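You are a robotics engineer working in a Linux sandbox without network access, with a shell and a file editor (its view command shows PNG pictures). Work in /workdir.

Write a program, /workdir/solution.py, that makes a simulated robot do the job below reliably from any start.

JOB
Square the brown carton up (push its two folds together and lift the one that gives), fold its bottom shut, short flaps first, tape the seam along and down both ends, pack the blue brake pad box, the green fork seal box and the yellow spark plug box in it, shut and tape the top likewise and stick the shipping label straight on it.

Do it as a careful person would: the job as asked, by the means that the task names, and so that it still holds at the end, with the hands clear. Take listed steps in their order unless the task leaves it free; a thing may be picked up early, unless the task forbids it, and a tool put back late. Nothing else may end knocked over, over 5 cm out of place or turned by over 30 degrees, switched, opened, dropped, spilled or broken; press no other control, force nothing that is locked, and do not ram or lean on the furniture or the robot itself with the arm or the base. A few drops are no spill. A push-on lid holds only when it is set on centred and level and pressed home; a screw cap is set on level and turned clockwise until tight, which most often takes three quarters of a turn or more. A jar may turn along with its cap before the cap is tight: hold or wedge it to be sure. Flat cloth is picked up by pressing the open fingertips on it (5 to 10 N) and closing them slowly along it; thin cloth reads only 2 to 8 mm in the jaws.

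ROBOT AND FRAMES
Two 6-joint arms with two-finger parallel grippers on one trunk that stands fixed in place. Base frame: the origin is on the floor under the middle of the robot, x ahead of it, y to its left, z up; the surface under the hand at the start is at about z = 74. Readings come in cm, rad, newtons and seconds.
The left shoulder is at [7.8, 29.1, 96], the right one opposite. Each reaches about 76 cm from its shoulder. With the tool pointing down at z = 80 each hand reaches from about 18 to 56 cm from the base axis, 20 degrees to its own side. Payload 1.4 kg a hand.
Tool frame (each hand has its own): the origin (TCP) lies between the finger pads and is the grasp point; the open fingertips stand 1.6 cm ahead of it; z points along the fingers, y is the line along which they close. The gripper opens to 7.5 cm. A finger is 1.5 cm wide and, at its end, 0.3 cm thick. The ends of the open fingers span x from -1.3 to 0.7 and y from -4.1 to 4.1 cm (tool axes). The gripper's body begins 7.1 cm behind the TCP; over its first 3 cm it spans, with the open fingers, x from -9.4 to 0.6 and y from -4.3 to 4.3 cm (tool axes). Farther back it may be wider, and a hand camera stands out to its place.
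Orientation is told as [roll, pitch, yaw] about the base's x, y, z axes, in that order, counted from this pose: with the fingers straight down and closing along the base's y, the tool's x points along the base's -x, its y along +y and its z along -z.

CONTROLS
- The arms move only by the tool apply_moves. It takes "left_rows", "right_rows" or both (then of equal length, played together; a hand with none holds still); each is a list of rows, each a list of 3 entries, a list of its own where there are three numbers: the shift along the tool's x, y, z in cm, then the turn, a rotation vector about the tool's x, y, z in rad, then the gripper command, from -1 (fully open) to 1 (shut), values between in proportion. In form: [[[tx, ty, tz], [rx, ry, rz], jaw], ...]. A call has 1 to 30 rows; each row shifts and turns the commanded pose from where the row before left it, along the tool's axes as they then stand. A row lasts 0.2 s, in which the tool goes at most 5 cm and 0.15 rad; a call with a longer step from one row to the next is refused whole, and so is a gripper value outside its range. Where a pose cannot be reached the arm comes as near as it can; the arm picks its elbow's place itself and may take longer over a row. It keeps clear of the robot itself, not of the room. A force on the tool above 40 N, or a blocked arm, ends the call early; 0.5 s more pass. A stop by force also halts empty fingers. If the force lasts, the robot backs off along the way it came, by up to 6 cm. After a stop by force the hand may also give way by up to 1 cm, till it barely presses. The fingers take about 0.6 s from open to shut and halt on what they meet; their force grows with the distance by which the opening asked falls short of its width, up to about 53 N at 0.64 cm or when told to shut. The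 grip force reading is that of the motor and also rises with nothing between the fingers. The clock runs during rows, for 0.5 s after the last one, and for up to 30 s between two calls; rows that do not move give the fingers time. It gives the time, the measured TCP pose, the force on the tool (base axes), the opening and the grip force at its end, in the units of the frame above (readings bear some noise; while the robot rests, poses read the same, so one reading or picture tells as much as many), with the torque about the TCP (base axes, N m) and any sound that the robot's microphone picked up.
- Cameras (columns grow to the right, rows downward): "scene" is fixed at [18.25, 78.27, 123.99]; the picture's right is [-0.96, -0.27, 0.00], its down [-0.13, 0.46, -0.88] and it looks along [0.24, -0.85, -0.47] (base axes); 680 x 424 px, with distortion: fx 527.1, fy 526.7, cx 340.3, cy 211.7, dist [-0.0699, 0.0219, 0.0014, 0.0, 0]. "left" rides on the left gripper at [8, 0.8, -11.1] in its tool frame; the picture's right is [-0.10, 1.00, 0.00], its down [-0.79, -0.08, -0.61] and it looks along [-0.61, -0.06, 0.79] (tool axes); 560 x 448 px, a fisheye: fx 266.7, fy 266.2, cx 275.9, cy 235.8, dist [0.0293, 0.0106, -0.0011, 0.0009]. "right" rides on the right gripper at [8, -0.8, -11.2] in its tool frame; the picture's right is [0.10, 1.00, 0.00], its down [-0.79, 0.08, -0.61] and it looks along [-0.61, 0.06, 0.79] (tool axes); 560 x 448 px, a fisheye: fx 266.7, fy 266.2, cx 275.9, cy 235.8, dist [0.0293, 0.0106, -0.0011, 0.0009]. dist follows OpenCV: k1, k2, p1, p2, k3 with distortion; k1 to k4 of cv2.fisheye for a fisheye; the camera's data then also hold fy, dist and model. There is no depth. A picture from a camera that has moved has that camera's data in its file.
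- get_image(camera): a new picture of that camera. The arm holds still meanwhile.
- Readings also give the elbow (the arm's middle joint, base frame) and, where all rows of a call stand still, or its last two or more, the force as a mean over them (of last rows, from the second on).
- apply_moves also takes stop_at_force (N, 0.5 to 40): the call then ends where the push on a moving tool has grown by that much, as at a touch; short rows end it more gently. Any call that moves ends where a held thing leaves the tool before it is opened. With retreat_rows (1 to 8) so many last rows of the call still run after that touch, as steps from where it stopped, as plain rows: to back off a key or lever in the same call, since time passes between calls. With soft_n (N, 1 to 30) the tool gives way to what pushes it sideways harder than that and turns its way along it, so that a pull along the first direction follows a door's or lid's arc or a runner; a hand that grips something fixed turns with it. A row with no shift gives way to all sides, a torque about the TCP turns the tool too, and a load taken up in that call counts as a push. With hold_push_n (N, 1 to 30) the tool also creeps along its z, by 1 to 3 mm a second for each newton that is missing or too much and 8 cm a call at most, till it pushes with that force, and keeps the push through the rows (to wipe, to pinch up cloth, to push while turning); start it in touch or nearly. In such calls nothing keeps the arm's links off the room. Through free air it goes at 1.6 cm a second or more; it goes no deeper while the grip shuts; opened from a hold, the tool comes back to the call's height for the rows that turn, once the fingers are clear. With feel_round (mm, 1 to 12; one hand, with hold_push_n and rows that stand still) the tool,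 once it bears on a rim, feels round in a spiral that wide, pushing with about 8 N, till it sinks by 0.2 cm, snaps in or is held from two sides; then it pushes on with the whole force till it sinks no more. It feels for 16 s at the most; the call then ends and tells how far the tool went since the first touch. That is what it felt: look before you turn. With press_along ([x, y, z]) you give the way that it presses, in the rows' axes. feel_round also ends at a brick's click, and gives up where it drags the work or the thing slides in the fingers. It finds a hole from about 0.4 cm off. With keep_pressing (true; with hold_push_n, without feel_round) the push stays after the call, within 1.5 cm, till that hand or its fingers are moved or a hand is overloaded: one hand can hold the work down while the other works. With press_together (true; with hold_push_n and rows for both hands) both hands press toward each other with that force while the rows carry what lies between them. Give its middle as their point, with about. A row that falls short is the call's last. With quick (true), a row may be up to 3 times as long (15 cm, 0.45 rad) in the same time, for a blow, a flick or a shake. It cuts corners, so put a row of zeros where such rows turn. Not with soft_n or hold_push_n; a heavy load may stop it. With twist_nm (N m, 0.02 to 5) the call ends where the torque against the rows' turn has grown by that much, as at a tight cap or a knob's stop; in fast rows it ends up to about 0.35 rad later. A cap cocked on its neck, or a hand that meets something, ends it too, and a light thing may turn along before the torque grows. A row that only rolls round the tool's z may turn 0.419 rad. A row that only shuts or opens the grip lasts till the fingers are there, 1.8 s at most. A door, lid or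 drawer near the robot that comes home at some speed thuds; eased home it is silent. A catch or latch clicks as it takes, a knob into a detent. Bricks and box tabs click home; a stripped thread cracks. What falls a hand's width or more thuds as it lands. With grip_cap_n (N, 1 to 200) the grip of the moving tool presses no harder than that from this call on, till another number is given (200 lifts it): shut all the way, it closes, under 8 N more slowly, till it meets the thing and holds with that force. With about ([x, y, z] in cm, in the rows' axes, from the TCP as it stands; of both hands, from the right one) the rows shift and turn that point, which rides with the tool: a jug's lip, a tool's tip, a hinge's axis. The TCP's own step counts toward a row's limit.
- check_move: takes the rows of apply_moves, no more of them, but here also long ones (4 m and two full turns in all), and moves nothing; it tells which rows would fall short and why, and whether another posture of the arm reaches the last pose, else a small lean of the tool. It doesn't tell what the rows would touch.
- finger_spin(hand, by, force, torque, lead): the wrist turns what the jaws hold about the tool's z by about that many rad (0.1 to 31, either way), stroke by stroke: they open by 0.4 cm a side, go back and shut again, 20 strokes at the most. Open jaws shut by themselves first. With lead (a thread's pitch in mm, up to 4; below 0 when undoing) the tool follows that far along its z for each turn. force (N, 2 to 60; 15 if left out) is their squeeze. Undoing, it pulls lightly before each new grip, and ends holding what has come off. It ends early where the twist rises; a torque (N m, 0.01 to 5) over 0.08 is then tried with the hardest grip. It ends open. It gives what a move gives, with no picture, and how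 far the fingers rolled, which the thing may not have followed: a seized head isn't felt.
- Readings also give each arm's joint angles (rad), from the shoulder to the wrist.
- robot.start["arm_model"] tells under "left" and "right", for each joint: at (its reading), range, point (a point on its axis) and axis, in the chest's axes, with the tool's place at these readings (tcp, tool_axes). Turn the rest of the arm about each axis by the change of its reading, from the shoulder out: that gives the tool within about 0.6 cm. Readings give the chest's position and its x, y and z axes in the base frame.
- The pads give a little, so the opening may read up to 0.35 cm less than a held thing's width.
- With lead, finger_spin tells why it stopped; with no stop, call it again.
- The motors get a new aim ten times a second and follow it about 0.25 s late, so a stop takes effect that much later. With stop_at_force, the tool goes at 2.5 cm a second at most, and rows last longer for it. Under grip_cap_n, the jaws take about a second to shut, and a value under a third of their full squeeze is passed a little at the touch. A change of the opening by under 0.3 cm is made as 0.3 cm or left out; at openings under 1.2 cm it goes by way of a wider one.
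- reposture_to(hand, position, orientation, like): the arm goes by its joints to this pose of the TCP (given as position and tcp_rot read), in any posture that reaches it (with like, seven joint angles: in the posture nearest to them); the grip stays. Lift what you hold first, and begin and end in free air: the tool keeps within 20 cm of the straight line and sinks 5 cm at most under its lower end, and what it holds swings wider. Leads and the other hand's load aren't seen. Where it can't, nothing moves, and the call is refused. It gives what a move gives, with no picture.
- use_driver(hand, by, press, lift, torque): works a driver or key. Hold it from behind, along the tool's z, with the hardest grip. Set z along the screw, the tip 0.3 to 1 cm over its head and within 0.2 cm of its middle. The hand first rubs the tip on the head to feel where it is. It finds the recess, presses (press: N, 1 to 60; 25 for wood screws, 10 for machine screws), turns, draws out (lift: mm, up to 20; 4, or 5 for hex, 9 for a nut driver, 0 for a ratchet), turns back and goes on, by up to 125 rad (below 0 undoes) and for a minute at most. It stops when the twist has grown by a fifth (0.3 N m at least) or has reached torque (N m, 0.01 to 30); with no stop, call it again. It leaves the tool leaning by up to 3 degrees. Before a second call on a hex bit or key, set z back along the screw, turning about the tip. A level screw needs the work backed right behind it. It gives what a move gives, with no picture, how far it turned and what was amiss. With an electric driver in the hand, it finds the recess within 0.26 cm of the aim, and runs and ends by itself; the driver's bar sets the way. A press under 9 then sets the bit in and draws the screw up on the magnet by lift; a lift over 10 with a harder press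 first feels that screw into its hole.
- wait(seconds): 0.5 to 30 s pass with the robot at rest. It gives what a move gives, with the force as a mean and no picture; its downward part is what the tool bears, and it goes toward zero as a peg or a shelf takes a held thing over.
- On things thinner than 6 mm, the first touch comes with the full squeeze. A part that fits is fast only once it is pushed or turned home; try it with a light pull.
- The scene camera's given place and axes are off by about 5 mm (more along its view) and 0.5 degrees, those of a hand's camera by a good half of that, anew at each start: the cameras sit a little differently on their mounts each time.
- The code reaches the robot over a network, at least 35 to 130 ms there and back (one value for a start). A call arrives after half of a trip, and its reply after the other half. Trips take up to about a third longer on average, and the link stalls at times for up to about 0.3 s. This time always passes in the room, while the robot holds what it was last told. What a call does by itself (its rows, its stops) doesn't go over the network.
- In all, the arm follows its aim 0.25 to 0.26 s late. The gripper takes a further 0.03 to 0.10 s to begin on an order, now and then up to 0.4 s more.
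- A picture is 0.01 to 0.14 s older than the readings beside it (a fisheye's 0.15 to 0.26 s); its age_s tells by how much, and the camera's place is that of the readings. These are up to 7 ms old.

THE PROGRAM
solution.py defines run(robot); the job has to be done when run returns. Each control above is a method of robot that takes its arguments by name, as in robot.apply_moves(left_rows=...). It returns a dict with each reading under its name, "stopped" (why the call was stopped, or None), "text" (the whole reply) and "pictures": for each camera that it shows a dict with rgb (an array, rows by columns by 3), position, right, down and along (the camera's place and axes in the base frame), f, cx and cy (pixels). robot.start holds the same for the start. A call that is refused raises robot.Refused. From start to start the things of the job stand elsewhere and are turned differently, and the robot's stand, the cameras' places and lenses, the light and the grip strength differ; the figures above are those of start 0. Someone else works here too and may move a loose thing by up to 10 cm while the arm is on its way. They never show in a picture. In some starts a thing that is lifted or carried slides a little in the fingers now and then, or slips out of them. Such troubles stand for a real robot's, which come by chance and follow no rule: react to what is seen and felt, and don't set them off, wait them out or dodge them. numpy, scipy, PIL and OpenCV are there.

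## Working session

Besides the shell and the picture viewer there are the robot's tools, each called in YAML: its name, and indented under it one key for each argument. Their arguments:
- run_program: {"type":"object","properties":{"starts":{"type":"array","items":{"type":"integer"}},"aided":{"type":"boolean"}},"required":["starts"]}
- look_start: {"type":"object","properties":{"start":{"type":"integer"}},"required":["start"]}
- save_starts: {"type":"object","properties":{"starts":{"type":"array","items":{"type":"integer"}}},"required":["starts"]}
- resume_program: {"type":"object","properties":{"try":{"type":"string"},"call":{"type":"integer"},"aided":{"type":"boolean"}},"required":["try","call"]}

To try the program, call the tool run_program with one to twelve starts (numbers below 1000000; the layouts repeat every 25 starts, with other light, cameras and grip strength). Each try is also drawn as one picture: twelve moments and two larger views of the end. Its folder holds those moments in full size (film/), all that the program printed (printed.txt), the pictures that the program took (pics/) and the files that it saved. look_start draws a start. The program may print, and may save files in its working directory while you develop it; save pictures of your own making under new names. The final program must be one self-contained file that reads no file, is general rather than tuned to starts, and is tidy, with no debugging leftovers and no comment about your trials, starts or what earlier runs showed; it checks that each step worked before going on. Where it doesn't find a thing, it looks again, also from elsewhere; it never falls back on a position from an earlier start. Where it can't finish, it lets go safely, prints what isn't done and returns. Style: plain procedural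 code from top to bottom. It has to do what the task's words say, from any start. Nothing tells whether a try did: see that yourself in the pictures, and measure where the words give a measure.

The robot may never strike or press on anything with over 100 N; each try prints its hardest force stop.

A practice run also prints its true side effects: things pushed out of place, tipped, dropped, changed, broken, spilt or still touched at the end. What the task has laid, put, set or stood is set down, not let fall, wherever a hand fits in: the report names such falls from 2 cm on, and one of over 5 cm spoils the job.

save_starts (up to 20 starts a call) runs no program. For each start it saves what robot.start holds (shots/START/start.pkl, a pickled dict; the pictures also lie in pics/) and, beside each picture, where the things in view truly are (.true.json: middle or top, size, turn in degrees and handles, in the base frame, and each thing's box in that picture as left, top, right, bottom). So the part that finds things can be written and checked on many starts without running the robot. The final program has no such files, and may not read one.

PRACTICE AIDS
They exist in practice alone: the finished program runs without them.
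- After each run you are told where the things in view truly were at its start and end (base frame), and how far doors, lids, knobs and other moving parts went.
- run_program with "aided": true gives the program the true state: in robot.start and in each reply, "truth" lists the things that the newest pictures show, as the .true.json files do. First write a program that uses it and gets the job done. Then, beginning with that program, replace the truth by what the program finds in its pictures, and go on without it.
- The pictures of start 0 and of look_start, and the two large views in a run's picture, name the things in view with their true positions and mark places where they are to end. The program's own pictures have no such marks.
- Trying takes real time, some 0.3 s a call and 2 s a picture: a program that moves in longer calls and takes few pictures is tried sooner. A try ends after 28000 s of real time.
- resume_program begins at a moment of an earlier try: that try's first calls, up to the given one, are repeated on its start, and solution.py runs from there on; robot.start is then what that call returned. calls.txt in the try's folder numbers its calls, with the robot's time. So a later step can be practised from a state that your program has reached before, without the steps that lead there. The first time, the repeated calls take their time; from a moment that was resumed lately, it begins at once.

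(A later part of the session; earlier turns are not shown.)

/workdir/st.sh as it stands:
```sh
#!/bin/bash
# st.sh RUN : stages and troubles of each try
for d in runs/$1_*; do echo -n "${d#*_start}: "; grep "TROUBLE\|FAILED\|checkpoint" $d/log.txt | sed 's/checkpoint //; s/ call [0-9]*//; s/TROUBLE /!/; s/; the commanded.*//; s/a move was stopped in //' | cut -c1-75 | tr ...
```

run_program:
  starts: [307,308,311,312,314,315]
  aided: true

```text
start 307: the program ran to its end; ended at 365 s after 242 calls; force stops 4, the hardest at 43 N; side effects: none; picture: runs/105_start307/film.png
truly, at the start (base frame, cm): brown carton middle [53.0, -17.0, 74.2], turned -90.0 degrees; blue brake pad box middle [45.7, 26.5, 75.8], turned 6.0 degrees; brown carton inside top [48.5, -17.0, 81.8], turned -90.0 degrees; green fork seal box middle [46.9, 11.7, 75.7], turned 5.0 degrees; yellow spark plug box middle [46.8, 19.1, 75.7], turned 7.0 degrees; shipping label middle [63.1, 6.1, 81.5], turned -107.0 degrees; orange spares tray middle [46.4, 19.1, 74.7], turned -84.0 degrees; brown carton left bottom flap middle [44.5, -13.5, 74.8], turned to 0.0 degrees (shut 90.0, open 0.0); brown carton front bottom flap middle [44.1, -17.0, 74.2], turned to 0.0 degrees (shut 90.0, open 0.0); brown carton left wall middle [53.0, -13.5, 74.8], turned to 2.0 degrees (shut 90.0, open 0.0); brown carton back bottom flap middle [44.1, -32.0, 75.1], turned to 0.0 degrees (shut 90.0, open 0.0); brown carton right bottom flap middle [44.5, -35.5, 74.4], turned to -0.0 degrees (shut 90.0, open 0.0); brown carton back wall middle [53.0, -32.0, 75.1], turned to 178.0 degrees (shut 90.0, open 0.0); label feeder middle [65.6, 5.3, 77.7], turned -107.0 degrees; brown carton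 left top flap middle [61.5, -13.5, 74.8], turned to 0.0 degrees (shut 90.0, open 0.0); brown carton right wall middle [53.0, -35.5, 74.4], turned to 2.0 degrees (shut 90.0, open 0.0)
truly, at the end (base frame, cm): brown carton middle [53.9, -8.6, 74.2], turned -113.0 degrees; blue brake pad box middle [45.7, 26.5, 75.8], turned 6.0 degrees; brown carton inside top [49.8, -6.8, 81.8], turned -113.0 degrees; green fork seal box middle [46.9, 11.7, 75.7], turned 5.0 degrees; yellow spark plug box middle [46.8, 19.1, 75.7], turned 7.0 degrees; shipping label middle [63.2, 6.2, 81.5], turned -107.0 degrees; label feeder middle [65.7, 5.4, 77.7], turned -107.0 degrees; brown carton left bottom flap middle [47.5, -2.0, 74.8], turned to 0.4 degrees (shut 90.0, open 0.0); brown carton right wall middle [46.6, -25.6, 74.4], turned to 2.0 degrees (shut 90.0, open 0.0); brown carton left wall middle [55.3, -5.4, 74.8], turned to 2.0 degrees (shut 90.0, open 0.0); brown carton right bottom flap middle [38.8, -22.2, 74.4], turned to -0.0 degrees (shut 90.0, open 0.0); orange spares tray middle [46.4, 19.1, 74.7], turned -84.0 degrees; brown carton front bottom flap middle [45.7, -5.1, 74.2], turned to 0.0 degrees (shut 90.0, open 0.0); brown carton back wall middle [48.0, -22.4, 75.1], turned to 178.0 degrees (shut 90.0, open 0.0); brown carton back bottom flap middle [39.8, -18.9, 75.1], turned to 0.1 degrees (shut 90.0, open 0.0); brown carton right top flap middle [54.4, -28.9, 74.4], turned to -0.1 degrees (shut 90.0, open 0.0)
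truly, parts that move: brown carton left bottom flap turns from 90 (shut) to 0 (open) degrees: 0 at the start, 0 to 0.4 on the way, 0.4 at the end; brown carton front bottom flap turns from 90 (shut) to 0 (open) degrees: 0 at the start, -0.1 to 0.1 on the way, 0 at the end; brown carton left wall turns from 90 (shut) to 0 (open) degrees: 2 at the start, 2 to 2 on the way, 2 at the end; brown carton back bottom flap turns from 90 (shut) to 0 (open) degrees: 0 at the start, 0 to 0.1 on the way, 0.1 at the end; brown carton right bottom flap turns from 90 (shut) to 0 (open) degrees: -0 at the start, -0 to -0 on the way, -0 at the end; brown carton back wall turns from 90 (shut) to 0 (open) degrees: 178 at the start, 178 to 178 on the way, 178 at the end; brown carton left top flap turns from 90 (shut) to 0 (open) degrees: 0 at the start, 0 to 0 on the way, 0 at the end; brown carton right wall turns from 90 (shut) to 0 (open) degrees: 2 at the start, 2 to 2 on the way, 2 at the end
FAILED square a move was stopped in row 2 (left hand): the force on the tool passed its limit at 43 N (the readings are from after the stop); the commanded pose is now the measured one

start 308: the program ran to its end; ended at 1038 s after 583 calls; force stops 0; side effects: none; picture: runs/105_start308/film.png
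truly, at the start (base frame, cm): brown carton middle [47.2, -21.6, 74.2], turned -90.0 degrees; blue brake pad box middle [42.3, 1.6, 75.8], turned -169.0 degrees; brown carton inside top [42.7, -21.6, 81.8], turned -90.0 degrees; green fork seal box middle [39.8, 16.3, 75.7], turned -170.0 degrees; yellow spark plug box middle [40.5, 8.8, 75.7], turned -168.0 degrees; shipping label middle [57.1, 6.7, 81.5], turned -79.0 degrees; orange spares tray middle [40.9, 8.9, 74.7], turned 101.0 degrees; brown carton left bottom flap middle [38.7, -18.1, 74.8], turned to 0.0 degrees (shut 90.0, open 0.0); brown carton front bottom flap middle [38.3, -21.6, 74.2], turned to 0.0 degrees (shut 90.0, open 0.0); brown carton back bottom flap middle [38.3, -36.6, 75.1], turned to 0.0 degrees (shut 90.0, open 0.0); brown carton left wall middle [47.2, -18.1, 74.8], turned to 2.0 degrees (shut 90.0, open 0.0); brown carton right bottom flap middle [38.7, -40.1, 74.4], turned to -0.0 degrees (shut 90.0, open 0.0); brown carton back wall middle [47.2, -36.6, 75.1], turned to 178.0 degrees (shut 90.0, open 0.0); label feeder middle [59.7, 7.2, 77.7], turned -79.0 degrees; brown carton right wall middle [47.2, -40.1, 74.4], turned to 2.0 degrees (shut 90.0, open 0.0); brown carton left top flap middle [55.7, -18.1, 74.8], turned to 0.0 degrees (shut 90.0, open 0.0)
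truly, at the end (base frame, cm): brown carton middle [50.0, -1.8, 79.2], turned 11.0 degrees; blue brake pad box middle [42.3, 1.6, 75.8], turned -169.0 degrees; green fork seal box middle [39.8, 16.3, 75.7], turned -170.0 degrees; yellow spark plug box middle [40.5, 8.9, 75.7], turned -168.0 degrees; shipping label middle [57.1, 6.7, 81.5], turned -79.0 degrees; brown carton left top flap middle [40.8, -11.4, 87.7], turned to -1.0 degrees (shut 90.0, open 0.0); brown carton front top flap middle [50.0, -1.7, 88.1], turned to -1.4 degrees (shut 90.0, open 0.0); brown carton back top flap middle [53.6, -16.7, 88.2], turned to -0.6 degrees (shut 90.0, open 0.0); brown carton left wall middle [40.8, -11.4, 79.3], turned to 87.4 degrees (shut 90.0, open 0.0); brown carton back wall middle [53.6, -16.7, 79.3], turned to 92.6 degrees (shut 90.0, open 0.0); brown carton left bottom flap middle [44.6, -10.5, 74.7], turned to 91.7 degrees (shut 90.0, open 0.0); orange spares tray middle [40.9, 9.0, 74.7], turned 101.0 degrees; brown carton right top flap middle [62.9, -7.1, 87.7], turned to -1.2 degrees (shut 90.0, open 0.0); label feeder middle [59.7, 7.2, 77.7], turned -79.0 degrees; brown carton right wall middle [62.8, -7.1, 79.3], turned to 87.4 degrees (shut 90.0, open 0.0)
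truly, parts that move: brown carton left bottom flap turns from 90 (shut) to 0 (open) degrees: 0 at the start, 0 to 157.5 on the way, 91.7 at the end; brown carton front bottom flap turns from 90 (shut) to 0 (open) degrees: 0 at the start, -2.8 to 90.4 on the way, 90.2 at the end; brown carton back bottom flap turns from 90 (shut) to 0 (open) degrees: 0 at the start, -1 to 90.4 on the way, 89.9 at the end; brown carton left wall turns from 90 (shut) to 0 (open) degrees: 2 at the start, 2 to 132.6 on the way, 87.4 at the end; brown carton right bottom flap turns from 90 (shut) to 0 (open) degrees: -0 at the start, -0 to 152.7 on the way, 89.9 at the end; brown carton back wall turns from 90 (shut) to 0 (open) degrees: 178 at the start, 47.4 to 178 on the way, 92.6 at the end; brown carton right wall turns from 90 (shut) to 0 (open) degrees: 2 at the start, 2 to 132.6 on the way, 87.4 at the end; brown carton left top flap turns from 90 (shut) to 0 (open) degrees: 0 at the start, -8.3 to 0.4 on the way, -1 at the end
FAILED blue there is no room to pinch a flap

start 311: the program ran to its end; ended at 1186 s after 645 calls; force stops 0; side effects: none; picture: runs/105_start311/film.png
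truly, at the start (base frame, cm): blue brake pad box middle [34.9, 12.7, 75.8], turned 5.0 degrees; brown carton inside top [38.5, -22.0, 81.8], turned -90.0 degrees; green fork seal box middle [35.9, -2.1, 75.7], turned 4.0 degrees; yellow spark plug box middle [35.9, 5.3, 75.7], turned 6.0 degrees; shipping label middle [52.9, 3.3, 81.5], turned -112.0 degrees; brown carton left bottom flap middle [34.5, -18.5, 74.8], turned to 0.0 degrees (shut 90.0, open 0.0); brown carton front bottom flap middle [34.1, -22.0, 74.2], turned to 0.0 degrees (shut 90.0, open 0.0); brown carton left wall middle [43.0, -18.5, 74.8], turned to 2.0 degrees (shut 90.0, open 0.0); orange spares tray middle [35.5, 5.3, 74.7], turned -85.0 degrees; brown carton back bottom flap middle [34.1, -37.0, 75.1], turned to 0.0 degrees (shut 90.0, open 0.0); brown carton left top flap middle [51.5, -18.5, 74.8], turned to 0.0 degrees (shut 90.0, open 0.0); brown carton front top flap middle [51.9, -22.0, 74.2], turned to 0.0 degrees (shut 90.0, open 0.0); brown carton back wall middle [43.0, -37.0, 75.1], turned to 178.0 degrees (shut 90.0, open 0.0); brown carton right bottom flap middle [34.5, -40.5, 74.4], turned to -0.0 degrees (shut 90.0, open 0.0); brown carton right wall middle [43.0, -40.5, 74.4], turned to 2.0 degrees (shut 90.0, open 0.0); brown carton back top flap middle [51.9, -37.0, 75.1], turned to 0.0 degrees (shut 90.0, open 0.0)
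truly, at the end (base frame, cm): brown carton middle [51.8, -18.8, 79.2], turned -56.0 degrees; blue brake pad box middle [35.4, -0.8, 78.4], turned -1.0 degrees; green fork seal box middle [33.2, -1.0, 75.7], turned 3.0 degrees; yellow spark plug box middle [36.0, 5.3, 75.7], turned 7.0 degrees; shipping label middle [52.9, 3.3, 81.5], turned -112.0 degrees; brown carton left top flap middle [39.3, -14.0, 87.7], turned to -0.0 degrees (shut 90.0, open 0.0); brown carton left wall middle [39.3, -14.0, 79.2], turned to 88.0 degrees (shut 90.0, open 0.0); orange spares tray middle [35.6, 5.3, 74.7], turned -85.0 degrees; brown carton front top flap middle [51.8, -18.8, 88.1], turned to 0.9 degrees (shut 90.0, open 0.0); brown carton back top flap middle [39.4, -27.8, 88.1], turned to 0.1 degrees (shut 90.0, open 0.0); brown carton back wall middle [39.4, -27.8, 79.2], turned to 92.0 degrees (shut 90.0, open 0.0); label feeder middle [55.3, 2.3, 77.7], turned -112.0 degrees; brown carton back bottom flap middle [42.6, -25.6, 74.2], turned to 90.1 degrees (shut 90.0, open 0.0); brown carton right top flap middle [51.9, -32.5, 87.7], turned to -0.5 degrees (shut 90.0, open 0.0); brown carton right wall middle [51.9, -32.5, 79.2], turned to 88.0 degrees (shut 90.0, open 0.0)
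truly, parts that move: brown carton left bottom flap turns from 90 (shut) to 0 (open) degrees: 0 at the start, 0 to 156.6 on the way, 92 at the end; brown carton front bottom flap turns from 90 (shut) to 0 (open) degrees: 0 at the start, -0.1 to 90.5 on the way, 90.3 at the end; brown carton left wall turns from 90 (shut) to 0 (open) degrees: 2 at the start, 2 to 135 on the way, 88 at the end; brown carton back bottom flap turns from 90 (shut) to 0 (open) degrees: 0 at the start, -0.3 to 90.4 on the way, 90.1 at the end; brown carton left top flap turns from 90 (shut) to 0 (open) degrees: 0 at the start, 0 to 0 on the way, -0 at the end; brown carton front top flap turns from 90 (shut) to 0 (open) degrees: 0 at the start, 0 to 1.7 on the way, 0.9 at the end; brown carton back wall turns from 90 (shut) to 0 (open) degrees: 178 at the start, 45 to 178 on the way, 92 at the end; brown carton right bottom flap turns from 90 (shut) to 0 (open) degrees: -0 at the start, -0.1 to 155.1 on the way, 91.1 at the end
FAILED blue the blue box has moved

start 312: the program ran to its end; ended at 642 s after 361 calls; force stops 0; side effects: pc carton left bottom is still touched; picture: runs/105_start312/film.png
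truly, at the start (base frame, cm): brown carton middle [48.0, -7.0, 74.2], turned -90.0 degrees; blue brake pad box middle [42.0, 28.5, 75.8], turned 0.0 degrees; brown carton inside top [43.5, -7.0, 81.8], turned -90.0 degrees; green fork seal box middle [41.7, 13.6, 75.7], turned -1.0 degrees; yellow spark plug box middle [42.4, 21.0, 75.7], turned 1.0 degrees; shipping label middle [55.1, 20.9, 81.5], turned -91.0 degrees; orange spares tray middle [42.0, 21.0, 74.7], turned -90.0 degrees; brown carton left bottom flap middle [39.5, -3.5, 74.8], turned to 0.0 degrees (shut 90.0, open 0.0); brown carton front bottom flap middle [39.1, -7.0, 74.2], turned to 0.0 degrees (shut 90.0, open 0.0); brown carton back bottom flap middle [39.1, -22.0, 75.1], turned to 0.0 degrees (shut 90.0, open 0.0); label feeder middle [57.7, 20.8, 77.7], turned -91.0 degrees; brown carton left wall middle [48.0, -3.5, 74.8], turned to 2.0 degrees (shut 90.0, open 0.0); brown carton right bottom flap middle [39.5, -25.5, 74.4], turned to -0.0 degrees (shut 90.0, open 0.0); brown carton back wall middle [48.0, -22.0, 75.1], turned to 178.0 degrees (shut 90.0, open 0.0); brown carton right wall middle [48.0, -25.5, 74.4], turned to 2.0 degrees (shut 90.0, open 0.0); brown carton left top flap middle [56.5, -3.5, 74.8], turned to 0.0 degrees (shut 90.0, open 0.0)
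truly, at the end (base frame, cm): brown carton middle [35.7, -17.9, 86.6], turned -57.0 degrees; blue brake pad box middle [42.0, 28.5, 75.8], turned 0.0 degrees; brown carton inside top [42.1, -13.7, 91.1], turned -57.0 degrees; green fork seal box middle [41.7, 13.6, 75.7], turned -1.0 degrees; yellow spark plug box middle [42.4, 21.0, 75.7], turned 1.0 degrees; brown carton front bottom flap middle [35.6, -17.9, 95.5], turned to -1.4 degrees (shut 90.0, open 0.0); brown carton left bottom flap middle [37.0, -6.1, 95.1], turned to 4.4 degrees (shut 90.0, open 0.0); brown carton left wall middle [36.9, -5.8, 86.6], turned to 76.5 degrees (shut 90.0, open 0.0); brown carton right bottom flap middle [48.8, -24.4, 95.1], turned to 5.0 degrees (shut 90.0, open 0.0); brown carton back bottom flap middle [50.2, -12.6, 95.5], turned to -1.3 degrees (shut 90.0, open 0.0); brown carton back wall middle [50.1, -12.6, 86.6], turned to 103.5 degrees (shut 90.0, open 0.0); brown carton front top flap middle [35.7, -17.8, 77.8], turned to 0.7 degrees (shut 90.0, open 0.0); brown carton right wall middle [48.9, -24.7, 86.6], turned to 76.5 degrees (shut 90.0, open 0.0); brown carton back top flap middle [50.1, -12.6, 77.8], turned to -0.4 degrees (shut 90.0, open 0.0); brown carton right top flap middle [48.9, -24.7, 78.2], turned to -0.0 degrees (shut 90.0, open 0.0); red tape gun middle [42.4, -56.7, 76.9], turned 20.0 degrees
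truly, parts that move: brown carton left bottom flap turns from 90 (shut) to 0 (open) degrees: 0 at the start, 0 to 21.2 on the way, 4.4 at the end; brown carton front bottom flap turns from 90 (shut) to 0 (open) degrees: 0 at the start, -1.6 to 1.1 on the way, -1.4 at the end; brown carton back bottom flap turns from 90 (shut) to 0 (open) degrees: 0 at the start, -1.7 to 0 on the way, -1.3 at the end; brown carton left wall turns from 90 (shut) to 0 (open) degrees: 2 at the start, 2 to 133.5 on the way, 76.5 at the end; brown carton right bottom flap turns from 90 (shut) to 0 (open) degrees: -0 at the start, -0.5 to 16.8 on the way, 5 at the end; brown carton back wall turns from 90 (shut) to 0 (open) degrees: 178 at the start, 46.5 to 178 on the way, 103.5 at the end; brown carton right wall turns from 90 (shut) to 0 (open) degrees: 2 at the start, 2 to 133.5 on the way, 76.5 at the end; brown carton left top flap turns from 90 (shut) to 0 (open) degrees: 0 at the start, 0 to 0 on the way, -0 at the end
FAILED folded a short flap does not give

start 314: the program ran to its end; ended at 1399 s after 767 calls; force stops 0; side effects: none; picture: runs/105_start314/film.png
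truly, at the start (base frame, cm): brown carton middle [52.3, -20.9, 74.2], turned -93.0 degrees; blue brake pad box middle [51.0, 21.0, 75.8], turned -7.0 degrees; brown carton inside top [47.9, -20.7, 81.8], turned -93.0 degrees; green fork seal box middle [48.8, 6.3, 75.7], turned -8.0 degrees; yellow spark plug box middle [50.4, 13.5, 75.7], turned -6.0 degrees; shipping label middle [65.0, 8.0, 81.5], turned -86.0 degrees; brown carton left bottom flap middle [44.0, -16.9, 74.8], turned to 0.0 degrees (shut 90.0, open 0.0); brown carton front bottom flap middle [43.4, -20.4, 74.2], turned to 0.0 degrees (shut 90.0, open 0.0); brown carton back bottom flap middle [42.6, -35.4, 75.1], turned to 0.0 degrees (shut 90.0, open 0.0); brown carton left wall middle [52.5, -17.4, 74.8], turned to 2.0 degrees (shut 90.0, open 0.0); brown carton right bottom flap middle [42.8, -38.9, 74.4], turned to -0.0 degrees (shut 90.0, open 0.0); brown carton back wall middle [51.5, -35.9, 75.1], turned to 178.0 degrees (shut 90.0, open 0.0); brown carton left top flap middle [61.0, -17.8, 74.8], turned to 0.0 degrees (shut 90.0, open 0.0); brown carton front top flap middle [61.2, -21.4, 74.2], turned to 0.0 degrees (shut 90.0, open 0.0); brown carton back top flap middle [60.4, -36.3, 75.1], turned to 0.0 degrees (shut 90.0, open 0.0); orange spares tray middle [50.0, 13.6, 74.7], turned -97.0 degrees
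truly, at the end (base frame, cm): brown carton middle [53.3, -18.9, 79.2], turned -55.0 degrees; blue brake pad box middle [52.1, -25.3, 76.1], turned -55.0 degrees; brown carton inside top [47.0, -23.3, 74.8], turned -55.0 degrees; green fork seal box middle [48.8, 6.3, 75.7], turned -8.0 degrees; yellow spark plug box middle [50.4, 13.5, 75.7], turned -6.0 degrees; shipping label middle [65.0, 8.0, 81.5], turned -86.0 degrees; brown carton left top flap middle [40.8, -14.4, 87.7], turned to 0.9 degrees (shut 90.0, open 0.0); orange spares tray middle [50.0, 13.6, 74.7], turned -97.0 degrees; brown carton left wall middle [40.8, -14.4, 79.3], turned to 87.5 degrees (shut 90.0, open 0.0); brown carton front top flap middle [53.3, -18.9, 88.1], turned to 1.1 degrees (shut 90.0, open 0.0); label feeder middle [67.6, 8.2, 77.7], turned -86.0 degrees; brown carton left bottom flap middle [43.1, -17.4, 74.7], turned to 91.5 degrees (shut 90.0, open 0.0); brown carton back top flap middle [41.1, -28.2, 88.1], turned to -0.1 degrees (shut 90.0, open 0.0); brown carton front bottom flap middle [50.2, -21.1, 74.2], turned to 90.2 degrees (shut 90.0, open 0.0); brown carton back wall middle [41.1, -28.2, 79.3], turned to 92.5 degrees (shut 90.0, open 0.0)
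truly, parts that move: brown carton left bottom flap turns from 90 (shut) to 0 (open) degrees: 0 at the start, 0 to 156.1 on the way, 91.5 at the end; brown carton front bottom flap turns from 90 (shut) to 0 (open) degrees: 0 at the start, -6.8 to 90.4 on the way, 90.2 at the end; brown carton back bottom flap turns from 90 (shut) to 0 (open) degrees: 0 at the start, -4.2 to 90.4 on the way, 89.9 at the end; brown carton left wall turns from 90 (shut) to 0 (open) degrees: 2 at the start, 2 to 135 on the way, 87.5 at the end; brown carton right bottom flap turns from 90 (shut) to 0 (open) degrees: -0 at the start, -0 to 154.3 on the way, 89.8 at the end; brown carton back wall turns from 90 (shut) to 0 (open) degrees: 178 at the start, 45 to 178 on the way, 92.5 at the end; brown carton left top flap turns from 90 (shut) to 0 (open) degrees: 0 at the start, 0 to 0.9 on the way, 0.9 at the end; brown carton front top flap turns from 90 (shut) to 0 (open) degrees: 0 at the start, 0 to 2.1 on the way, 1.1 at the end
FAILED green the left hand finds no free way

start 315: the program ran to its end; ended at 387 s after 254 calls; force stops 3, the hardest at 40 N; side effects: pc tray was pushed out of place; picture: runs/105_start315/film.png
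truly, at the start (base frame, cm): blue brake pad box middle [47.0, 24.5, 75.8], turned -8.0 degrees; brown carton inside top [48.5, -12.0, 81.8], turned -90.0 degrees; green fork seal box middle [44.6, 9.8, 75.7], turned -9.0 degrees; yellow spark plug box middle [46.3, 17.0, 75.7], turned -7.0 degrees; shipping label middle [62.2, 11.2, 81.5], turned -109.0 degrees; orange spares tray middle [45.9, 17.0, 74.7], turned -98.0 degrees; brown carton left bottom flap middle [44.5, -8.5, 74.8], turned to 0.0 degrees (shut 90.0, open 0.0); brown carton front bottom flap middle [44.1, -12.0, 74.2], turned to 0.0 degrees (shut 90.0, open 0.0); brown carton back bottom flap middle [44.1, -27.0, 75.1], turned to 0.0 degrees (shut 90.0, open 0.0); brown carton left wall middle [53.0, -8.5, 74.8], turned to 2.0 degrees (shut 90.0, open 0.0); brown carton right bottom flap middle [44.5, -30.5, 74.4], turned to -0.0 degrees (shut 90.0, open 0.0); brown carton back wall middle [53.0, -27.0, 75.1], turned to 178.0 degrees (shut 90.0, open 0.0); label feeder middle [64.7, 10.3, 77.7], turned -109.0 degrees; brown carton right wall middle [53.0, -30.5, 74.4], turned to 2.0 degrees (shut 90.0, open 0.0); brown carton left top flap middle [61.5, -8.5, 74.8], turned to 0.0 degrees (shut 90.0, open 0.0)
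truly, at the end (base frame, cm): brown carton middle [52.4, -3.1, 74.2], turned -109.0 degrees; blue brake pad box middle [48.1, 30.0, 75.8], turned -6.0 degrees; brown carton inside top [48.1, -1.7, 81.8], turned -109.0 degrees; green fork seal box middle [46.3, 15.4, 75.7], turned -7.0 degrees; yellow spark plug box middle [47.8, 22.6, 75.7], turned -5.0 degrees; shipping label middle [62.5, 11.5, 81.5], turned -109.0 degrees; brown carton left bottom flap middle [45.5, 3.0, 74.9], turned to -0.7 degrees (shut 90.0, open 0.0); brown carton left wall middle [53.5, 0.2, 74.8], turned to 2.0 degrees (shut 90.0, open 0.0); brown carton right wall middle [46.2, -20.6, 74.4], turned to 2.0 degrees (shut 90.0, open 0.0); brown carton right bottom flap middle [38.2, -17.8, 74.4], turned to 0.1 degrees (shut 90.0, open 0.0); brown carton front bottom flap middle [44.0, -0.2, 74.2], turned to 0.1 degrees (shut 90.0, open 0.0); orange spares tray middle [47.4, 22.8, 74.7], turned -96.0 degrees; label feeder middle [64.9, 10.6, 77.7], turned -109.0 degrees; brown carton back wall middle [47.4, -17.3, 75.1], turned to 178.0 degrees (shut 90.0, open 0.0); brown carton back bottom flap middle [39.0, -14.3, 75.1], turned to 0.1 degrees (shut 90.0, open 0.0); brown carton right top flap middle [54.3, -23.4, 74.4], turned to -0.0 degrees (shut 90.0, open 0.0)
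truly, parts that move: brown carton left bottom flap turns from 90 (shut) to 0 (open) degrees: 0 at the start, -0.8 to 0.3 on the way, -0.7 at the end; brown carton front bottom flap turns from 90 (shut) to 0 (open) degrees: 0 at the start, 0 to 0.5 on the way, 0.1 at the end; brown carton back bottom flap turns from 90 (shut) to 0 (open) degrees: 0 at the start, 0 to 0.1 on the way, 0.1 at the end; brown carton left wall turns from 90 (shut) to 0 (open) degrees: 2 at the start, 2 to 5.2 on the way, 2 at the end; brown carton right bottom flap turns from 90 (shut) to 0 (open) degrees: -0 at the start, -0 to 0.3 on the way, 0.1 at the end; brown carton back wall turns from 90 (shut) to 0 (open) degrees: 178 at the start, 174.8 to 178 on the way, 178 at the end; brown carton right wall turns from 90 (shut) to 0 (open) degrees: 2 at the start, 2 to 5.2 on the way, 2 at the end; brown carton left top flap turns from 90 (shut) to 0 (open) degrees: 0 at the start, 0 to 0.1 on the way, 0.1 at the end
FAILED square a move was stopped in row 6 (left hand): the force on the tool passed its limit at 40 N (the readings are from after the stop); the commanded pose is now the measured one
```

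```bash
cd /workdir; cat /tmp/bash_jobs.1000/0591a943127c/stdout | cut -c1-220; ./st.sh 105 | cut -c1-900
```

```text
0 ok 531 cpu 46 []
2 ok 535 cpu 48 ['plan fold a short flap 0.43 -15:[16, 14] 40:[16, 3] 65:[15, 3] 90:[12, 5] 123:[11, 5] 152:[11, 7]']
4 ok 534 cpu 54 ['plan fold a short flap 0.41 -15:[15, 13] 40:[16, 3] 65:[15, 3] 90:[12, 4] 123:[11, 5] 152:[11, 7]']
6 ok 533 cpu 54 ['decide lift the right fold [34.91 -6.5 ] 0.29', 'plan fold a short flap 0.19 -15:[18, 12] 40:[17, 2] 65:[17, 2] 90:[14, 3] 123:[11, 5] 152:[12, 5]']
8 ok 525 cpu 44 []
10 ok 539 cpu 46 []
12 ok 541 cpu 44 []
14 ok 530 cpu 49 []
16 ok 538 cpu 46 []
18 ok 537 cpu 50 []
20 ok 537 cpu 45 []
22 ok 534 cpu 48 []
24 ok 536 cpu 49 []
1 ok 535 cpu 45 []
3 ok 539 cpu 49 ['plan fold a short flap 0.41 -15:[15, 13] 40:[16, 3] 65:[15, 3] 90:[12, 4] 123:[11, 5] 152:[11, 7]']
5 ok 517 cpu 44 []
7 ok 532 cpu 53 ['plan fold a short flap 0.41 -15:[15, 13] 40:[16, 3] 65:[15, 3] 90:[12, 4] 123:[11, 5] 152:[11, 7]']
9 ok 536 cpu 47 []
11 ok 501 cpu 37 []
13 ok 535 cpu 50 []
15 ok 538 cpu 46 ['plan fold a short flap 0.41 -15:[15, 13] 40:[16, 3] 65:[15, 3] 90:[12, 4] 123:[11, 5] 152:[11, 7]']
17 ok 536 cpu 47 []
19 ok 525 cpu 46 []
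21 ok 540 cpu 49 []
23 ok 538 cpu 44 []
307: ready;!a finger slipped off the carton's fold;!a finger slipped off the carton's fold;!row 2 (left hand): the force on the tool passed its limit at 42 N (the rea;!row 2 (left hand): the force on the tool passed its limit at 42 N (the rea;!row 2 (left hand): the force on the tool passed its limit at 42 N (the rea;!row 2 (left hand): the force on the tool passed its limit at 43 N (the rea;FAILED square row 2 (left hand): the force on the tool passed its limit at ;
308: ready;square;stand;folded;taped;upright;!the blue box has moved;!there is no room to pinch a flap;!there is no room to pinch a flap;!there is no room to pinch a flap;FAILED blue there is no room to pinch a flap;
311: ready;square;stand;folded;taped;upright;!the blue box has moved;!the blue box has moved;!the blue box has moved;!the blue box has moved;FAILED blue the blue box has moved;
312: ready;square;stand;!the carton has moved;!a short flap has sprung back;!a short flap does not give;!a short flap does not give;FAILED folded a short flap does not give;
314: ready;square;stand;folded;!row 4 (left hand): the arm was blocked (hand on something outside);!an arm fell short of its way;taped;!an arm fell short of its way;upright;blue;!a finger has come down on the green box;!the left hand finds no free way;!the left hand finds no free way;!the left hand finds no free way;FAILED green the left hand finds no free way;
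315: ready;!a finger slipped off the carton's fold;!a finger slipped off the carton's fold;!a finger slipped off the carton's fold;!row 6 (left hand): the force on the tool passed its limit at 40 N (the rea;!row 6 (left hand): the force on the tool passed its limit at 40 N (the rea;!row 6 (left hand): the force on the tool passed its limit at 40 N (the rea;FAILED square row 6 (left hand): the force on the tool passed its limit at ;
```

```bash
cd /workdir && for s in 307 315; do echo "#### $s"; grep -n "== square_up" -A32 runs/105_start$s/log.txt | head -44 | cut -c1-230; done
```

```text
#### 307
18:== square_up <itertools.cycle object at 0x7f0ee1d94980>
19-carton [0.17 0.1  0.3  1.45] [0.94 1.   1.  ] [0.99 0.99 0.98] err [ 0.08 -0.99 -0.08] spread 0.12 sq 2.0
20-decide hold the left fold [18. 33. 15.] 1.0
21-decide slide the carton [18. 33. 15.] 1.0
22-decide lift the right fold [ 34.64 -13.99] 1.0
23-decide bend the walls [28. 50.] 1.0
24-carton [-0.02 -0.11 -0.26  1.41] [0.84 0.99 1.  ] [0.99 0.98 0.99] err [ 0.05 -1.1  -0.09] spread 0.16 sq 2.0
25-in     #116 [53.3, -16.2, 74.2] -92.0 0 lw=2 L[50.9 -6.  75.1] e[0.4 0.5 0.8] F[-9  9  9] g0.0 d3.9/5 R[ 49.3 -44.1  74.6] e[-0.3  1.  -0.2] F[ 2 -4  2] g1.1 d2.3/4
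26-F      #117 [54.6, -12.9, 74.2] -98.0 0 lw=2 L[ 48.2 -10.6  75.1] e[-2.2 -4.1  0.8] F[-2  1  2] g0.0 d1.4/1 R[ 47.9 -39.4  75.1] e[-1.7  5.7  0.3] F[ 0 -2  1] g1.1 d1.3/3
27-a6     #118 [55.1, -11.1, 74.2] -102.0 0 lw=2 L[ 46.9 -13.2  76.5] e[-3.6 -6.6  2.1] F[-4  3  2] g0.0 d0.8/1 R[ 46.1 -34.9  76.6] e[-3.5 10.1  0.7] F[ 2 -2 -2] g1.0 d1.3/1
28-TROUBLE a finger slipped off the carton's fold
29:== square_up <itertools.cycle object at 0x7f0ee1d94980>
30-carton [  0.53   6.01 -11.51   1.43] [1. 1. 1.] [0.98 0.99 0.99] err [-0.01 -1.12 -0.09] spread 0.16 sq 2.0
31-decide hold the left fold [31.19 24.25 15.06] 0.82
32-decide slide the carton [31.19 24.25 15.06] 1.0
33-decide lift the right fold [18.  0.] 1.0
34-decide bend the walls [28. 50.] 1.0
35-carton [-0.02  0.03 -0.15  1.69] [1.   0.98 1.  ] [1.   0.99 0.99] err [-0.03 -1.09 -0.05] spread 0.18 sq 2.0
36-in     #143 [55.9, -9.8, 74.2] -105.0 0 lw=2 L[55.5 -2.4 75.3] e[-0.5 -1.8  0.8] F[-1 -1  6] g0.0 d5.4/9 R[ 47.5 -36.3  74.4] e[-0.1  1.7 -0. ] F[ 2 -1 -1] g0.8 d0.9/2
37-F      #144 [55.9, -9.5, 74.2] -106.0 0 lw=2 L[54.5 -3.2 75.1] e[-1.5 -2.6  0.6] F[0 4 5] g0.0 d5.2/8 R[ 46.8 -35.8  74.4] e[-0.8  2.2 -0.1] F[-1 -6 -1] g0.8 d3.7/7
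38-a6     #145 [55.5, -9.3, 74.5] -108.0 2 lw=2 L[52.  -5.8 75.3] e[-4.  -5.2  0.8] F[0 2 3] g0.0 d4.3/7 R[ 45.8 -35.2  75.2] e[-1.8  2.7 -0.3] F[ -2 -13  -1] g0.7 d6.7/13
39-TROUBLE a finger slipped off the carton's fold
40:== square_up <itertools.cycle object at 0x7f0ee1d94980>
41-carton [ -2.53   2.96 -11.26   1.41] [0.96 0.99 0.98] [0.99 1.   0.99] err [ 0.08 -1.11 -0.09] spread 0.10 sq 2.0
42-decide hold the left fold [42.32 28.95 14.94] -0.04
43-decide slide the carton [42.32 28.95 14.94] 1.0
44-decide lift the right fold [18.  0.] 1.0
45-decide bend the walls [28. 50.] 1.0
46-carton [-0.09  0.11 -0.26  1.5 ] [0.91 0.54 0.97] [0.96 0.99 0.99] err [-0.01 -0.99 -0.08] spread 0.14 sq 2.0
47-   !! 169 ['15.1/27', '0.6/0'] stopped in row 2 (left hand): the force on the tool passed its limit at 42 N (the readings are from after the stop); the commanded pose is now the measured one
48-TROUBLE a move was stopped in row 2 (left hand): the force on the tool passed its limit at 42 N (the readings are from after the stop); the commanded pose is now the measured one
49:== square_up <itertools.cycle object at 0x7f0ee1d94980>
50-carton [ 0.07 -0.08  0.08  1.31] [0.96 1.   0.96] [0.97 0.99 0.99] err [ 0.06 -1.08 -0.1 ] spread 0.13 sq 2.0
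51-decide hold the left fold [42.06 28.37 13.01] -0.02
52-decide slide the carton [42.06 28.37 13.01] 1.0
53-decide lift the right fold [18.  0.] 1.0
54-decide bend the walls [28. 50.] 1.0
55-carton [-0.05  0.07 -0.12  1.52] [0.91 0.54 0.97] [0.98 0.98 0.98] err [ 0.01 -1.01 -0.08] spread 0.15 sq 2.0
56-   !! 191 ['12.1/23', '1.3/3'] stopped in row 2 (left hand): the force on the tool passed its limit at 42 N (the readings are from after the stop); the commanded pose is now the measured one
57-TROUBLE a move was stopped in row 2 (left hand): the force on the tool passed its limit at 42 N (the readings are from after the stop); the commanded pose is now the measured one
58:== square_up <itertools.cycle object at 0x7f0ee1d94980>
59-carton [ 0.06 -0.08  0.15  1.27] [0.96 1.   0.96] [0.97 0.99 0.99] err [ 0.07 -1.08 -0.11] spread 0.12 sq 2.0
60-decide hold the left fold [42.06 28.37 13.01] -0.02
61-decide slide the carton [42.06 28.37 13.01] 1.0
#### 315
18:== square_up <itertools.cycle object at 0x7f786a6e83c0>
19-carton [0.21 0.14 0.31 1.19] [0.75 1.   1.  ] [0.39 0.99 0.99] err [-0.42 -0.09 -0.12] spread 0.09 sq 2.0
20-decide hold the left fold [17.8  30.87 15.2 ] 1.0
21-decide slide the carton [17.8  30.87 15.2 ] 1.0
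22-decide lift the right fold [12.56  0.09] 0.9
23-decide bend the walls [28. 50.] 1.0
24-carton [-0.15 -0.08 -0.4   1.4 ] [0.76 0.99 1.  ] [0.88 0.99 1.  ] err [-0.57 -0.17 -0.09] spread 0.09 sq 2.0
25-in     #109 [53.3, -10.4, 74.2] -92.0 0 lw=2 L[50.7 -0.2 75.3] e[0.5 0.5 1. ] F[-9 10 10] g0.0 d3.7/5 R[ 49.3 -37.4  74.3] e[-0.4  1.7 -0.2] F[ 4 -3 -1] g1.0 d1.5/2
26-F      #110 [52.5, -10.4, 74.2] -90.0 0 lw=2 L[47.9 -4.8 74.9] e[-2.3 -4.2  0.6] F[-4  1  2] g0.0 d0.8/1 R[ 48.7 -33.4  75.9] e[-1.   5.6  1.4] F[ 2 -2 -1] g1.0 d1.0/2
27-a6     #111 [52.5, -10.4, 74.2] -90.0 0 lw=2 L[46.8 -7.5 76.1] e[-3.4 -6.8  1.8] F[-2  2  0] g0.0 d0.6/1 R[ 47.7 -30.   78.4] e[-2.   9.   2.9] F[ 4 -2 -1] g1.0 d1.5/1
28-TROUBLE a finger slipped off the carton's fold
29:== square_up <itertools.cycle object at 0x7f786a6e83c0>
30-carton [-0.37  1.6   0.69  1.19] [0.79 1.   1.  ] [0.44 0.98 1.  ] err [-0.49 -0.17 -0.12] spread 0.09 sq 2.0
31-decide hold the left fold [15.35 31.64 14.9 ] 1.0
32-decide slide the carton [15.35 31.64 14.9 ] 1.0
33-decide lift the right fold [18.  0.] 1.0
34-decide bend the walls [28. 50.] 1.0
35-carton [-0.06 -0.01 -0.22  1.32] [0.78 0.99 1.  ] [0.83 0.99 0.99] err [-0.55 -0.18 -0.1 ] spread 0.08 sq 2.0
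36-in     #136 [53.1, -8.9, 74.2] -93.0 0 lw=2 L[51.   0.8 75.5] e[ 1.2 -0.2  1.3] F[-6  7 11] g0.0 d4.3/5 R[ 49.2 -35.8  74.4] e[-0.5  1.6 -0.1] F[ 3 -2 -2] g0.7 d1.5/2
37-F      #137 [53.4, -7.0, 74.2] -97.0 0 lw=2 L[50.7 -0.7 75.7] e[ 0.9 -1.7  1.4] F[2 3 2] g0.0 d4.3/6 R[ 48.2 -32.9  75.2] e[-1.6  4.5  0.7] F[ 1 -3  0] g0.8 d2.2/4
38-a6     #138 [53.3, -6.8, 74.2] -97.0 0 lw=2 L[46.9 -5.5 75.8] e[-2.9 -6.4  1.5] F[-1  1  0] g0.0 d0.6/1 R[ 47.1 -28.4  78.1] e[-2.6  8.9  2.6] F[ 4 -2 -3] g0.7 d1.5/1
39-TROUBLE a finger slipped off the carton's fold
40:== square_up <itertools.cycle object at 0x7f786a6e83c0>
41-carton [-0.09  3.62 -6.81  1.22] [0.82 0.97 1.  ] [0.58 0.99 1.  ] err [-0.55 -0.21 -0.12] spread 0.09 sq 2.0
42-decide hold the left fold [18.34 23.79 13.76] 0.39
43-decide slide the carton [18.34 23.79 13.76] 1.0
44-decide lift the right fold [18.  0.] 1.0
45-decide bend the walls [28. 50.] 1.0
46-carton [-0.01  0.04 -0.16  1.17] [0.99 0.94 0.96] [0.91 0.98 0.98] err [-0.56 -0.17 -0.12] spread 0.09 sq 2.0
47-in     #164 [53.4, -6.7, 74.2] -97.0 0 lw=2 L[53.2  3.6 75.6] e[ 0.7 -1.1  1.3] F[-5  4  9] g0.0 d4.8/6 R[ 47.4 -33.4  74.5] e[-0.3  0.2 -0.1] F[ 2 -6  0] g1.3 d2.4/3
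48-F      #165 [53.4, -5.7, 74.2] -99.0 0 lw=2 L[52.9  3.1 75.7] e[ 0.4 -1.6  1.4] F[-3  8  9] g0.0 d5.6/8 R[ 46.6 -32.2  74.5] e[-1.1  1.4 -0.1] F[ 0 -9 -1] g1.2 d4.5/9
49-a6     #166 [52.8, -4.5, 74.5] -103.0 2 lw=2 L[49.  -2.3 75.1] e[-3.4 -7.   0.8] F[-2  1  2] g0.0 d1.9/3 R[ 44.  -30.3  75.3] e[-3.7  3.2 -0.4] F[ -3 -13  -3] g1.2 d6.7/13
50-TROUBLE a finger slipped off the carton's fold
51:== square_up <itertools.cycle object at 0x7f786a6e83c0>
52-carton [-1.34  2.7  -7.08  1.23] [0.82 1.   1.  ] [0.7 1.  1. ] err [-0.5  -0.22 -0.11] spread 0.09 sq 2.0
53-decide hold the left fold [27.6  25.73  7.91] 1.0
54-decide slide the carton [27.6  25.73  7.91] 1.0
55-decide lift the right fold [18.  0.] 1.0
56-decide bend the walls [28. 50.] 1.0
57-carton [-0.05  0.01 -0.13  1.28] [0.88 0.88 0.98] [0.93 0.96 1.  ] err [-0.56 -0.21 -0.11] spread 0.08 sq 2.0
58-in     #191 [52.9, -4.2, 74.2] -104.0 0 lw=2 L[52.8  7.6 76.2] e[-0.7  0.5  1.8] F[-13  14  24] g0.0 d6.0/3 R[ 43.6 -29.9  74.4] e[-0.3  0.2 -0.2] F[ 1 -6  0] g1.0 d1.8/2
59-F      #192 [52.8, -4.1, 74.2] -104.0 0 lw=2 L[52.8  7.5 76.2] e[-0.7  0.4  1.8] F[-11  20  23] g0.0 d8.0/8 R[ 43.4 -29.7  74.3] e[-0.6  0.4 -0.2] F[ -1 -10   0] g1.0 d4.5/9
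60-   !! 193 ['7.3/10', '7.7/17'] stopped in row 6 (left hand): the force on the tool passed its limit at 40 N (the readings are from after the stop); the commanded pose is now the measured one
61-TROUBLE a move was stopped in row 6 (left hand): the force on the tool passed its limit at 40 N (the readings are from after the stop); the commanded pose is now the measured one
```

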